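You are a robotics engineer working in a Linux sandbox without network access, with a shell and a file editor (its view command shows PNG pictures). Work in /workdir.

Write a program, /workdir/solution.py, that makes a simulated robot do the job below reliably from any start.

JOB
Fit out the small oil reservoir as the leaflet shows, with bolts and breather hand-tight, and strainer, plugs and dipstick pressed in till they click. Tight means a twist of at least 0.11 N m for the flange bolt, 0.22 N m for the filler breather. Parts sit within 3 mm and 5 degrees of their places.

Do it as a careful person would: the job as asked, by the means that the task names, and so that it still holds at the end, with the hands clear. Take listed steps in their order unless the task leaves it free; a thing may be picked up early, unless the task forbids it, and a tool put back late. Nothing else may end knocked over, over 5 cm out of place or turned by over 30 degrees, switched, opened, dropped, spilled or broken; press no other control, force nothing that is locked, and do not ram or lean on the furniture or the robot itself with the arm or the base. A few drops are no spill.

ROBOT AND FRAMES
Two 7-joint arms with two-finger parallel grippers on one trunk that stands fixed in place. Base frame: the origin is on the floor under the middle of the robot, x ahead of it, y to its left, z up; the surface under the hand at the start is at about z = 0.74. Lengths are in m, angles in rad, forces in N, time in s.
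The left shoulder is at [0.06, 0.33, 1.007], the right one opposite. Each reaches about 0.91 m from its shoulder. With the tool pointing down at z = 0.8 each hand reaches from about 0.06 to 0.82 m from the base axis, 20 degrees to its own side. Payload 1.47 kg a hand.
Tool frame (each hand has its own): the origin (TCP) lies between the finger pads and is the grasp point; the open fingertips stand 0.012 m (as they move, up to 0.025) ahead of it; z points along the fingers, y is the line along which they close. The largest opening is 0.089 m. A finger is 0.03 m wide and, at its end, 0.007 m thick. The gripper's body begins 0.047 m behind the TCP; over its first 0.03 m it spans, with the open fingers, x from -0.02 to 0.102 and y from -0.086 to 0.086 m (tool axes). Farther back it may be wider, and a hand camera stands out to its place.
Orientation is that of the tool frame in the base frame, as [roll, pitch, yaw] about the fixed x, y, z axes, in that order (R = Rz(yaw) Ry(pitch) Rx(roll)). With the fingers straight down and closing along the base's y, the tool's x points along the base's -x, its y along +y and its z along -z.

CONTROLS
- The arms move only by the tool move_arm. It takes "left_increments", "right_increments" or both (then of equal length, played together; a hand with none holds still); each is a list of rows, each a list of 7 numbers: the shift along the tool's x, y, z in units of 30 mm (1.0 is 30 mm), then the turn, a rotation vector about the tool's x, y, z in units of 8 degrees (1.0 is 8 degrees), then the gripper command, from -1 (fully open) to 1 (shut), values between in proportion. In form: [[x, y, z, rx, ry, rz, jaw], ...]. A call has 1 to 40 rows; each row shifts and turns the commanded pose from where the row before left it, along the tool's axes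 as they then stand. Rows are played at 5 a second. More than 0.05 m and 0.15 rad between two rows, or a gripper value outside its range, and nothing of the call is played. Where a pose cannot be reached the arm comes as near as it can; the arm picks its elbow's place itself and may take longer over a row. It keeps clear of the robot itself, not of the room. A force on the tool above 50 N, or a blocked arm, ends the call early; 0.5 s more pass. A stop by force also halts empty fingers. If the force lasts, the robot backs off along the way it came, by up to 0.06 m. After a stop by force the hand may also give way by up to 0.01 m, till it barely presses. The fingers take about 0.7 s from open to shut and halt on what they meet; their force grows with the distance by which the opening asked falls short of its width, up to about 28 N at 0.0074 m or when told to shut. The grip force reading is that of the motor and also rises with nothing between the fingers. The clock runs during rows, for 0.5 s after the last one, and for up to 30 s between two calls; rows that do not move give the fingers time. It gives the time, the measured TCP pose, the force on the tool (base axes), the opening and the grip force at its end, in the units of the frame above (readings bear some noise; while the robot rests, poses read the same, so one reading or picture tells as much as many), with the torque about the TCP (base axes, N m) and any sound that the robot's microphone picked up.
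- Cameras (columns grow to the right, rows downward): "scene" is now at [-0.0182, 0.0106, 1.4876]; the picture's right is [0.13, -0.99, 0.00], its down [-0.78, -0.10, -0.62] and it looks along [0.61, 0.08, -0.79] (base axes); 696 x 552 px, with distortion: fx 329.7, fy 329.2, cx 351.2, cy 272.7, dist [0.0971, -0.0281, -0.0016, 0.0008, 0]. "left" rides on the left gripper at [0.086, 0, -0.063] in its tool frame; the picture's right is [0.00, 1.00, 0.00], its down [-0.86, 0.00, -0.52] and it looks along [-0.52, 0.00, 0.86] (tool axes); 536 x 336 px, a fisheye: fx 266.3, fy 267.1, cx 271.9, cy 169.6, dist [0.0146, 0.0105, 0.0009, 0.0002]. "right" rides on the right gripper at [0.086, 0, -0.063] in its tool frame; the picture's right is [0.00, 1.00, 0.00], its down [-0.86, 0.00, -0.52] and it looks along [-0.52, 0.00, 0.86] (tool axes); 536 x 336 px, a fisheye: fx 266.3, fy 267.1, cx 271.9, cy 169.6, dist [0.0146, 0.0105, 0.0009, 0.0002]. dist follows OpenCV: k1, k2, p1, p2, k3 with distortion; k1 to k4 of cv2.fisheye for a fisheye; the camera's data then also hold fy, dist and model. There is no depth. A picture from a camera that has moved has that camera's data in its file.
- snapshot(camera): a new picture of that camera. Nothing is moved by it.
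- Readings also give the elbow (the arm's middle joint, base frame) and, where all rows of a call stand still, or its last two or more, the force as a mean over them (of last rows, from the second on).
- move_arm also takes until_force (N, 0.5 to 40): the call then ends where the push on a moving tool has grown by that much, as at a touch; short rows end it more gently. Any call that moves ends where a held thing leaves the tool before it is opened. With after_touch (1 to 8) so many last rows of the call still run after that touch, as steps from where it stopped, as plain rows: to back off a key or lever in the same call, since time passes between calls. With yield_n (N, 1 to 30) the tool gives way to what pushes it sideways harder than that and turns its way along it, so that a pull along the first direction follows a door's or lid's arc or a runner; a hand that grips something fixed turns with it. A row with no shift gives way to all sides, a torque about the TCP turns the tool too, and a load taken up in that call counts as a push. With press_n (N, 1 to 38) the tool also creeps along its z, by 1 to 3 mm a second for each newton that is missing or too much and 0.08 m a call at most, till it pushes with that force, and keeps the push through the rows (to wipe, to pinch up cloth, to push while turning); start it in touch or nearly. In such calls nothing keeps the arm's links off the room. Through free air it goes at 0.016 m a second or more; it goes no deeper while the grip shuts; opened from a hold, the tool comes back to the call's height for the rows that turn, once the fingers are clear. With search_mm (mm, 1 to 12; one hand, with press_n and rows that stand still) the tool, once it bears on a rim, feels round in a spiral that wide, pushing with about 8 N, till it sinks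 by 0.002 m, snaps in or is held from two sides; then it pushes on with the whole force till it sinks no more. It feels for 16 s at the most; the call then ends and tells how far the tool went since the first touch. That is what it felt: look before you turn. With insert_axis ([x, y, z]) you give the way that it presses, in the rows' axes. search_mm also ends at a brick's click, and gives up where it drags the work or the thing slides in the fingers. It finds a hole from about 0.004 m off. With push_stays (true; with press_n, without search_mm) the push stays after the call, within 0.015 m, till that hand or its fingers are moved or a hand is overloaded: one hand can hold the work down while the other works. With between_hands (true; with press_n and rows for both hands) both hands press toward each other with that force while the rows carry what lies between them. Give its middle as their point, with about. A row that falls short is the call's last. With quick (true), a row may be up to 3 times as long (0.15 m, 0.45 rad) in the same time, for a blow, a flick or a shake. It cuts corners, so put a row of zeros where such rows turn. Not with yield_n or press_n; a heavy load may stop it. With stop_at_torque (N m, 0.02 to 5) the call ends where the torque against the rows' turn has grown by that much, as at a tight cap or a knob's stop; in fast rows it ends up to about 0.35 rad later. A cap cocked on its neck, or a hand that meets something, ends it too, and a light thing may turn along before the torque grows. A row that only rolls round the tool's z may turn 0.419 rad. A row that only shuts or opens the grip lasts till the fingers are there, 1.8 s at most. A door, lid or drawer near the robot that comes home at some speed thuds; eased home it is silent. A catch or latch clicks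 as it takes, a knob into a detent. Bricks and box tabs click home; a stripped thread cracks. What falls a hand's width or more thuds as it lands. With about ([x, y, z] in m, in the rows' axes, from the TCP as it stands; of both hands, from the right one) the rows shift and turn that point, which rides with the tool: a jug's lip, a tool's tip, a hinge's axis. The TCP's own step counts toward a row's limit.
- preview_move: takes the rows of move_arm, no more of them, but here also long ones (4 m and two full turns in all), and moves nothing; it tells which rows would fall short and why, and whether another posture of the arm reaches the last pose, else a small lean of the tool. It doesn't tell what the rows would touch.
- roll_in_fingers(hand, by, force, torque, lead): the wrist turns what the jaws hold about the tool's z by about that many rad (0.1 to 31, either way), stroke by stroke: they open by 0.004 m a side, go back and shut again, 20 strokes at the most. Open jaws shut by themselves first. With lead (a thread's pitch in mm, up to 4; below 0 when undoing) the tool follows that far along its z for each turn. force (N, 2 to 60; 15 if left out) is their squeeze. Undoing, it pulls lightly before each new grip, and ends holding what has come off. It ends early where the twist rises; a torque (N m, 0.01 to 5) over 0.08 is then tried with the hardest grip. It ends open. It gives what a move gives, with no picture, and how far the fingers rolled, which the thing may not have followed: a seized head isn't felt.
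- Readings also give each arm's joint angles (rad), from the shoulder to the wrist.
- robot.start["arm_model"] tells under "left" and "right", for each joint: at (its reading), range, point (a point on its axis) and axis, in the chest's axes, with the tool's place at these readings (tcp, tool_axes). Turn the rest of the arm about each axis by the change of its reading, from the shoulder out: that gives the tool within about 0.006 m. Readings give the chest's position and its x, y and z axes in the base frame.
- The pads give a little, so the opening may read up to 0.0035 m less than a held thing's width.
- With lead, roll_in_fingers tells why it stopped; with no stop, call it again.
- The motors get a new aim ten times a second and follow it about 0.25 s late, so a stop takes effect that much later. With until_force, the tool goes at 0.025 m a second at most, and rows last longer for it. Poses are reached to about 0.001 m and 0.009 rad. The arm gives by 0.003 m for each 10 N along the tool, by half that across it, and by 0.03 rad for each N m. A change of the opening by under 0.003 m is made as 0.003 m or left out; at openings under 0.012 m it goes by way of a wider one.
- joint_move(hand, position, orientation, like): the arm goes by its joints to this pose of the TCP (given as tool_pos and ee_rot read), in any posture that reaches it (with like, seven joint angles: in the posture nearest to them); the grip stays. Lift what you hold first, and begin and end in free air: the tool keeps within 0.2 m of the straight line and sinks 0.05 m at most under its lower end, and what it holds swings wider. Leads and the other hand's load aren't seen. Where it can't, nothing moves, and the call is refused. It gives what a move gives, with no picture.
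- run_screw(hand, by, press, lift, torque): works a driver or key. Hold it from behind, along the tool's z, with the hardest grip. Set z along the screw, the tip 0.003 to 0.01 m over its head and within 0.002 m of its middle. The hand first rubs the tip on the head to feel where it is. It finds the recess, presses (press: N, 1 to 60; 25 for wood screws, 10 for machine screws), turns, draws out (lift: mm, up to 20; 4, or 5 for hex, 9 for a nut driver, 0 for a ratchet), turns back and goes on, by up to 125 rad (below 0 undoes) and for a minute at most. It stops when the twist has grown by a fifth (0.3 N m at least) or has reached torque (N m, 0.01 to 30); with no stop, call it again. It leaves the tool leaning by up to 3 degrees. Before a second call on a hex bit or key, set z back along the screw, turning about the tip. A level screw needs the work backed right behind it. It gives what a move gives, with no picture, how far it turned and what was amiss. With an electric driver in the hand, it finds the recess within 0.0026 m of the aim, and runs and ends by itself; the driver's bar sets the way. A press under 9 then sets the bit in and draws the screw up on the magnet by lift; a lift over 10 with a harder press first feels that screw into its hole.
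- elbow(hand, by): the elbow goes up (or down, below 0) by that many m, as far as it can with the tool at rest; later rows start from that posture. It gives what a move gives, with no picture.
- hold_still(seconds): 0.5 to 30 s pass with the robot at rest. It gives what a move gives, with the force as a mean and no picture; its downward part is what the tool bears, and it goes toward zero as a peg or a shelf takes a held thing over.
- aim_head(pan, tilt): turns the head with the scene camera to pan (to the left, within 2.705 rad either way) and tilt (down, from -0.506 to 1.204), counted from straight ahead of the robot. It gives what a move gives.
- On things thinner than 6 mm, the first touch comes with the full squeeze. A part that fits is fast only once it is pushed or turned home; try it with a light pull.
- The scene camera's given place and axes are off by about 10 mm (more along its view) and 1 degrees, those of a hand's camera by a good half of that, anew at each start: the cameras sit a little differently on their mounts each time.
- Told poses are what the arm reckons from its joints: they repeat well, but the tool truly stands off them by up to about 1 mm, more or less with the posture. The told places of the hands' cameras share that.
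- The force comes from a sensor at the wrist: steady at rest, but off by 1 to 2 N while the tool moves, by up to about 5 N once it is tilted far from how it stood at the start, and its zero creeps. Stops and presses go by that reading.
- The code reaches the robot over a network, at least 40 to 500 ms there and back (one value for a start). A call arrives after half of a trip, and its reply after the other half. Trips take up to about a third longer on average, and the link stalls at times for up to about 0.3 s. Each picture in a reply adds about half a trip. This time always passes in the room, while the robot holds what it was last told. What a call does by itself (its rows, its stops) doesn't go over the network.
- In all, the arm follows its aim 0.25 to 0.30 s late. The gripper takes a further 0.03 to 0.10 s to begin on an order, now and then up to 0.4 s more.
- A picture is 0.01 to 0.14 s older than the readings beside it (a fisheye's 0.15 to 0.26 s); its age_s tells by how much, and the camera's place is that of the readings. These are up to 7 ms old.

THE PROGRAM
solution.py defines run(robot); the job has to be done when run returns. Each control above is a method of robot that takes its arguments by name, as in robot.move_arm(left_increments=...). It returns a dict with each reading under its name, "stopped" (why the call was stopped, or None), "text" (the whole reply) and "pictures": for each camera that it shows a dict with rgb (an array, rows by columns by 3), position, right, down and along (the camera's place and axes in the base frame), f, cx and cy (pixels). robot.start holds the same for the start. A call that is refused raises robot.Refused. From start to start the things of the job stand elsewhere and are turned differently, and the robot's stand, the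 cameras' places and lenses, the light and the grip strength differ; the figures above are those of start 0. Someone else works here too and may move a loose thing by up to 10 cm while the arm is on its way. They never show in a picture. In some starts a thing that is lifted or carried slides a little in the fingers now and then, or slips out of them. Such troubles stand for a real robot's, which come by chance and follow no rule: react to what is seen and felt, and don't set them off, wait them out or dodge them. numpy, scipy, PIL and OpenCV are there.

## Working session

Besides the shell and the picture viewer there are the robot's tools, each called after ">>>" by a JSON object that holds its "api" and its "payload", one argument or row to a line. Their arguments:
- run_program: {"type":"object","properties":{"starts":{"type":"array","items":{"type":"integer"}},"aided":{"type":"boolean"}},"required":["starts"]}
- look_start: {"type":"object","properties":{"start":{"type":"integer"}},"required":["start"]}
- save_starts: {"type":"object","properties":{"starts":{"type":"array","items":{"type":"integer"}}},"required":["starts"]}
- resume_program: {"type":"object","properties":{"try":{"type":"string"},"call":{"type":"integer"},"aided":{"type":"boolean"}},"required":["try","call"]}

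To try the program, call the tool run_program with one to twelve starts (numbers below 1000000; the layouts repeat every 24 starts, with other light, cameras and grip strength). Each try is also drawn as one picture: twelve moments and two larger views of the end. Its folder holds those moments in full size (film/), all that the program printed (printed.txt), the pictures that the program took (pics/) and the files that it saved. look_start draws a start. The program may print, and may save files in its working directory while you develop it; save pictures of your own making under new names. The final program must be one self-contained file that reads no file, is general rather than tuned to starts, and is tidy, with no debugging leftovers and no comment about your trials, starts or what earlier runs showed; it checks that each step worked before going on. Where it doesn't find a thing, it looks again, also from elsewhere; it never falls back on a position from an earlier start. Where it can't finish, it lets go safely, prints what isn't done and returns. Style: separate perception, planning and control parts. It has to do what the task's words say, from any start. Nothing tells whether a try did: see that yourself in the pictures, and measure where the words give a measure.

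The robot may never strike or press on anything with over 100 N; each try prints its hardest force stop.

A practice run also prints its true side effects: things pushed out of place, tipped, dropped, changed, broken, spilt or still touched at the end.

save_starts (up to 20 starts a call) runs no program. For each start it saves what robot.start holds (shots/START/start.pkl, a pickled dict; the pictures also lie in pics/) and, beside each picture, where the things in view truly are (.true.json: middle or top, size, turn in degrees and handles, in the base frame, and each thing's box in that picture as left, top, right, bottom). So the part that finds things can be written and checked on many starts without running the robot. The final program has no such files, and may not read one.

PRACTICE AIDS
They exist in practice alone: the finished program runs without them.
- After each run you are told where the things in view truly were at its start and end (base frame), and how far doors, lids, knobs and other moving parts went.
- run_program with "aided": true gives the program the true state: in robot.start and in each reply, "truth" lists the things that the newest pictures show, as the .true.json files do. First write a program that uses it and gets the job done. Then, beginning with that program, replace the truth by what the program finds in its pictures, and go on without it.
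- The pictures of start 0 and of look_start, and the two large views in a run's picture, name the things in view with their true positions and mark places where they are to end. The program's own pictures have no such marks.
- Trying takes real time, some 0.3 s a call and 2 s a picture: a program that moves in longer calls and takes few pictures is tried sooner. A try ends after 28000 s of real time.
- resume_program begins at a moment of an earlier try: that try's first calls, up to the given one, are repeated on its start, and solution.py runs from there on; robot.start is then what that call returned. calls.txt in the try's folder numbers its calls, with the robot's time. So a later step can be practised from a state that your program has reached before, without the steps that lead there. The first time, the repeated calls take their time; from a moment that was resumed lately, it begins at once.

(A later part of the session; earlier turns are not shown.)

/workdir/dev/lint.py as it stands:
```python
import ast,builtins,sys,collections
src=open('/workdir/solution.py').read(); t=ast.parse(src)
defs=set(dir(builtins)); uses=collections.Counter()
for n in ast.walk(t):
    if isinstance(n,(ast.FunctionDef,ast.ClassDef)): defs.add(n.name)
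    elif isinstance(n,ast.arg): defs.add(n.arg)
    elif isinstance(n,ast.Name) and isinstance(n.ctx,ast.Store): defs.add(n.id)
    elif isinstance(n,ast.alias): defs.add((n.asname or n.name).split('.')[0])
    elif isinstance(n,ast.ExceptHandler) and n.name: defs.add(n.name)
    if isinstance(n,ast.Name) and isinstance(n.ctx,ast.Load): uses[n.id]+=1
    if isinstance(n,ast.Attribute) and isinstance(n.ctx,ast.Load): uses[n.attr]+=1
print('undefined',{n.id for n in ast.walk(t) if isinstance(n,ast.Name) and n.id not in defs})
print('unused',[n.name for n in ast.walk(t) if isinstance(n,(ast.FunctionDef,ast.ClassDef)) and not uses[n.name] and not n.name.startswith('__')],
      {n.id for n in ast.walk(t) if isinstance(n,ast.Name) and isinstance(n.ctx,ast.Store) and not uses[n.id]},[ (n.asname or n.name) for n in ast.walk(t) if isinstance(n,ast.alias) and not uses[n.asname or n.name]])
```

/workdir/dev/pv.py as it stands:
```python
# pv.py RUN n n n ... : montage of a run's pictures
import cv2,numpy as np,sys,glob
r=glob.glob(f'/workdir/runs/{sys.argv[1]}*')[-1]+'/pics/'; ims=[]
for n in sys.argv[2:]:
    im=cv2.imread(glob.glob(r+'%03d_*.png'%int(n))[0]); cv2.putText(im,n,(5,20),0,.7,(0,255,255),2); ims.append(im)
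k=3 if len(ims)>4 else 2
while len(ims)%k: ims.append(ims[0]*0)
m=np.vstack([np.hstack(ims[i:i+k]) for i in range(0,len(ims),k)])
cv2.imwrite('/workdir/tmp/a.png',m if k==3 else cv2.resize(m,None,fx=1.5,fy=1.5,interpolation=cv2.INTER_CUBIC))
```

View /workdir/tmp/b.png

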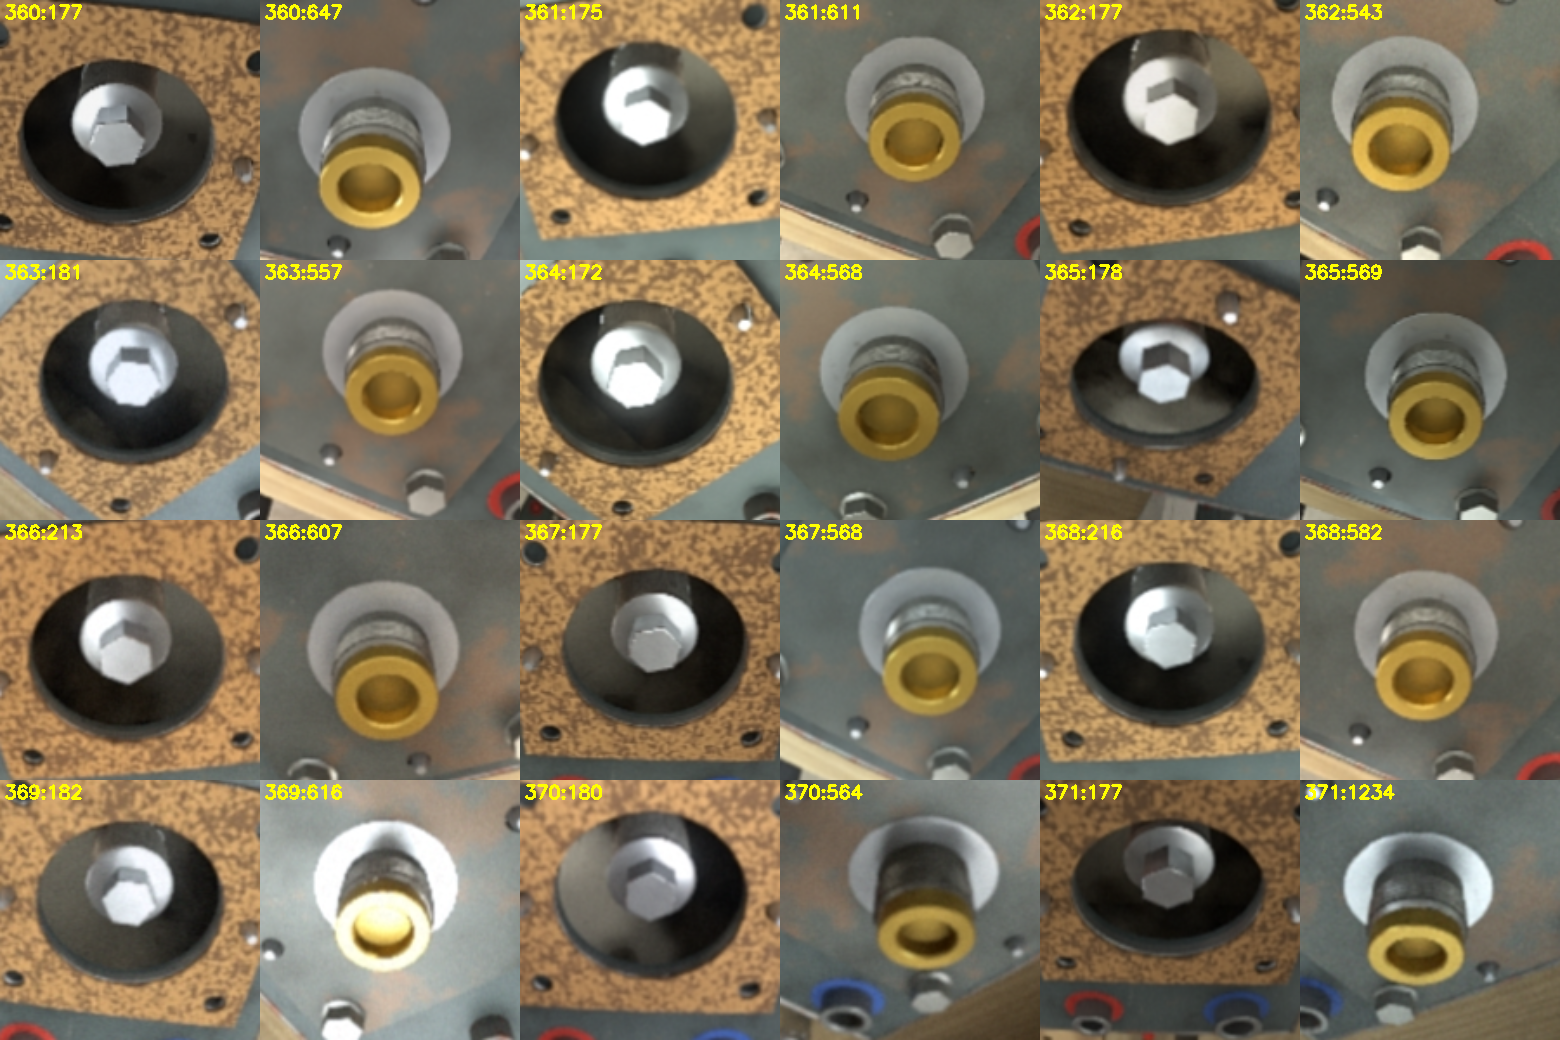

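View /workdir/runs/061_start365/film.png

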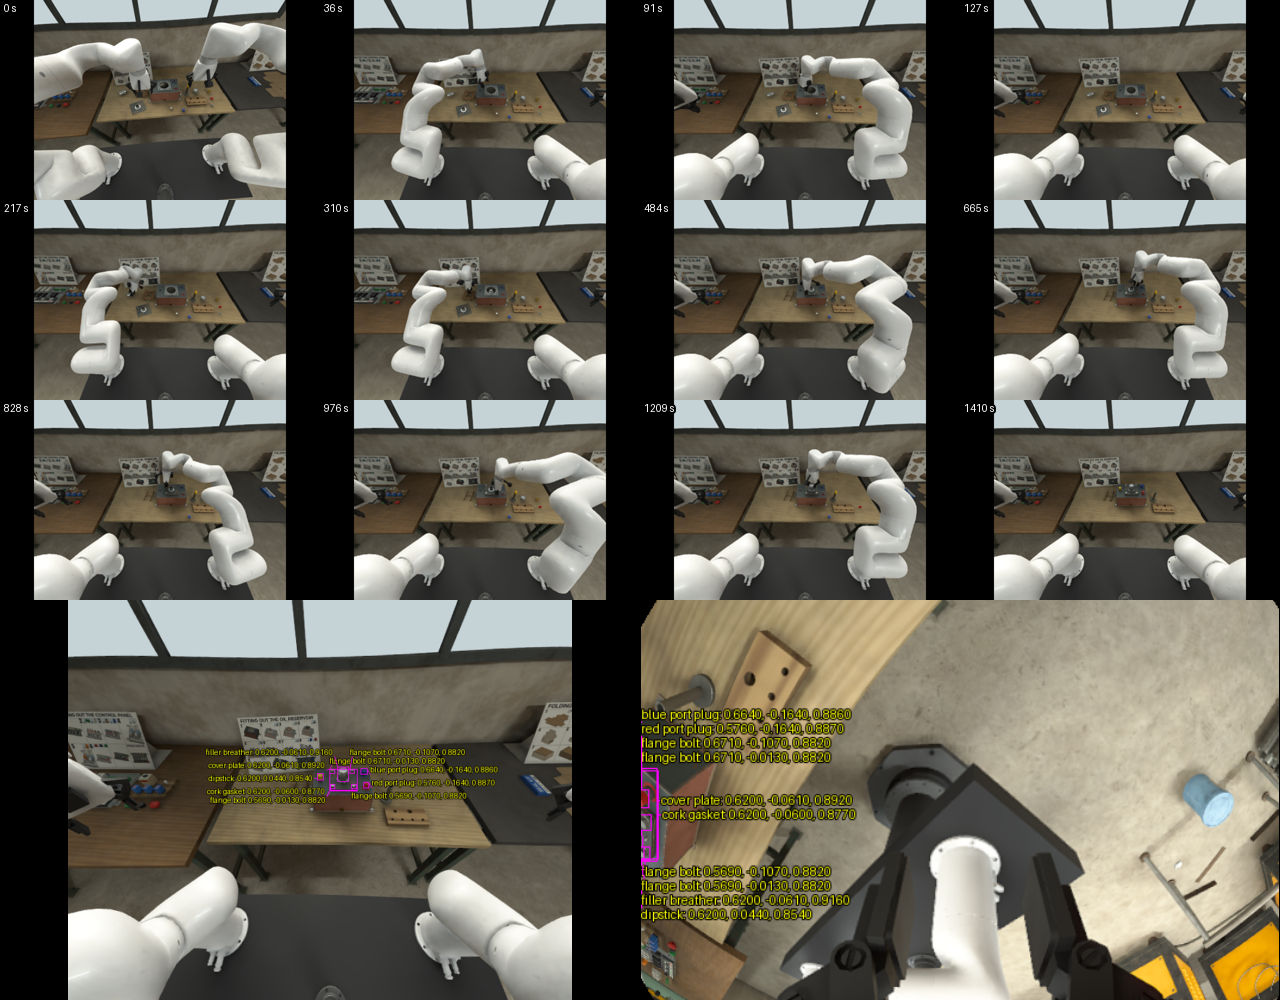

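```bash
cd /workdir && grep -n "def press_home" -A22 solution.py; tail -82 runs/061_start365/calls.txt | awk '{printf "%s %s %s | ", $1,$2,substr($4,1,4)}'; echo; ls runs/061_start365/pics | grep png | sort -n | tail -14 | tr '\n' ' '; python3 dev/pv.py 061_start365 $(ls runs/061_start365/pics | grep png | sort -n | tail -12 | head -9 | cut -d_ -f1)
```

```text
2025:    def press_home(self):
2026-        """Push down harder and harder, giving way sideways, until something clicks."""
2027-        for force in (15, 22, 28, 33, 38):
2028-            if not self.link.clicked:
2029-                self.push_down(force, 8, yield_n=1)
2030-        self.ease_off()
2031-
2032-    def swivel(self, point, angle, lead=0, pace=0.14, **options):
2033-        """Turn about the plumb line through this point, rising by `lead` for each turn."""
2034-        count, tool = int(abs(angle) / pace) + 1, self.tool
2035-        step = Frame(point + UP * lead * angle / count / (2 * np.pi), about_z(angle / count)) @ Frame(-point)
2036-        step = tool.inverse() @ step @ tool
2037-        return self.play([np.r_[step.at, rotvec_of(step.axes)]] * count + [np.zeros(6)], **options)
2038-
2039-    def twist(self, point):
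2040-        """The torque on the tool about the plumb line through this point."""
2041-        return (self.read("torque") + np.cross(self.tool.at - point, self.read("wrist_force")))[2]
2042-
2043-    def unwind(self, pose):
2044-        """Go by the joints to this pose in free air, with the elbow up and the wrist unwound."""
2045-        orientation = Rotation.from_matrix(tool_axes(pose)).as_euler("xyz")
2046-        self.link.call("joint_move", hand=self.name, position=pose[:3].tolist(), orientation=orientation.tolist(),
2047-                       like=self.arm.solve(pose[None])[0][0].tolist())
592 1248.0 move | 593 1249.0 move | 594 1253.1 move | 595 1254.9 move | 596 1255.0 snap | 597 1256.2 move | 598 1258.1 move | 599 1260.4 move | 600 1262.6 move | 601 1263.6 move | 602 1265.6 move | 603 1266.9 move | 604 1269.4 move | 605 1271.2 move | 606 1271.3 snap | 607 1275.2 move | 608 1275.2 snap | 609 1284.8 move | 610 1289.2 move | 611 1289.2 snap | 612 1290.7 move | 613 1295.5 move | 614 1296.6 move | 615 1297.8 move | 616 1298.8 move | 617 1300.8 move | 618 1302.2 move | 619 1304.2 move | 620 1305.5 move | 621 1308.9 move | 622 1310.1 move | 623 1310.2 snap | 624 1311.4 move | 625 1312.4 move | 626 1314.1 move | 627 1316.3 move | 628 1318.5 move | 629 1320.8 move | 630 1323.0 move | 631 1325.2 move | 632 1326.2 move | 633 1328.2 move | 634 1329.5 move | 635 1331.5 move | 636 1332.8 move | 637 1332.8 snap | 638 1336.7 move | 639 1336.8 snap | 640 1340.3 move | 641 1344.4 move | 642 1344.4 snap | 643 1345.9 move | 644 1350.7 move | 645 1351.7 move | 646 1352.7 move | 647 1354.8 move | 648 1356.2 move | 649 1359.0 move | 650 1360.0 move | 651 1364.2 move | 652 1365.4 move | 653 1365.5 snap | 654 1366.7 move | 655 1367.7 move | 656 1374.8 move | 657 1374.9 snap | 658 1378.3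 move | 659 1378.3 snap | 660 1379.5 move | 661 1386.6 move | 662 1386.7 snap | 663 1389.7 move | 664 1391.9 move | 665 1394.2 move | 666 1396.4 move | 667 1398.6 move | 668 1399.6 move | 669 1401.7 move | 670 1402.7 move | 671 1404.7 move | 672 1409.3 move | 673 1410.4 join | 
640_right.png 643_right.png 652_right.png 662_right.png 665_right.png 668_right.png 680_right.png 694_right.png 696_right.png 700_right.png 711_right.png 715_right.png 717_right.png 720_right.png 
```

View /workdir/tmp/a.png

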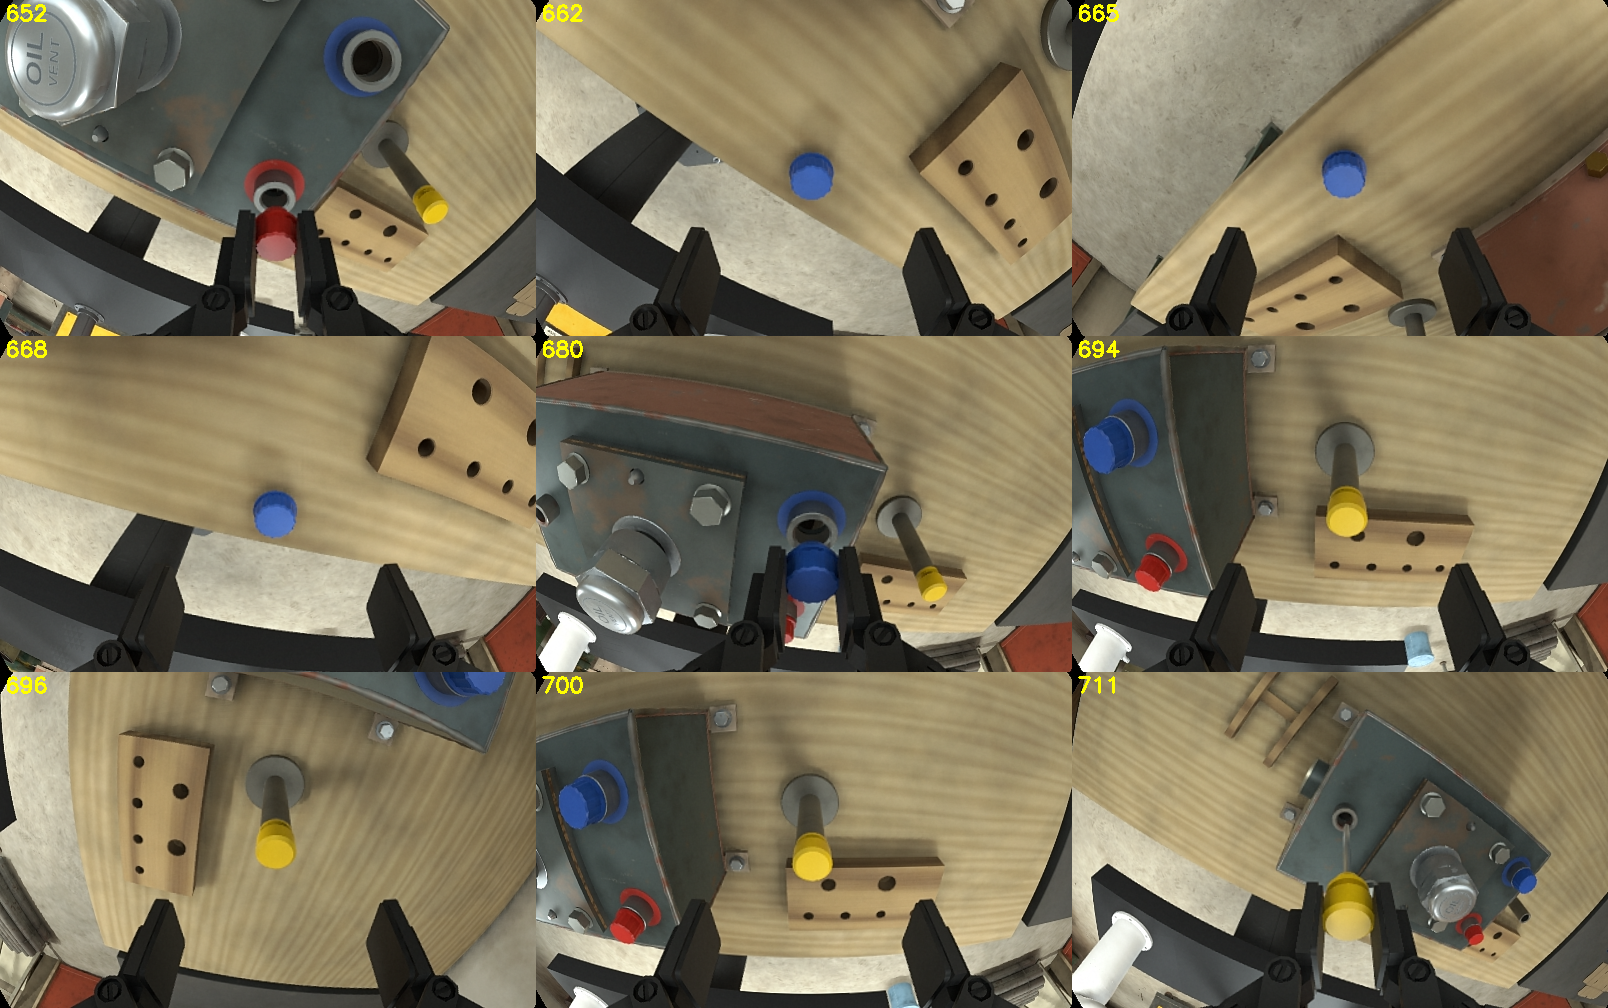

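```bash
cd /workdir && cmp solution.py runs/061_start360/solution.py && echo "solution.py is the tested build"; grep -nE "note\(|pickle|truth|[^.]open\(['\"]" solution.py; python3 dev/lint.py
```

```text
solution.py is the tested build
undefined set()
unused ['run'] {'_'} []
```

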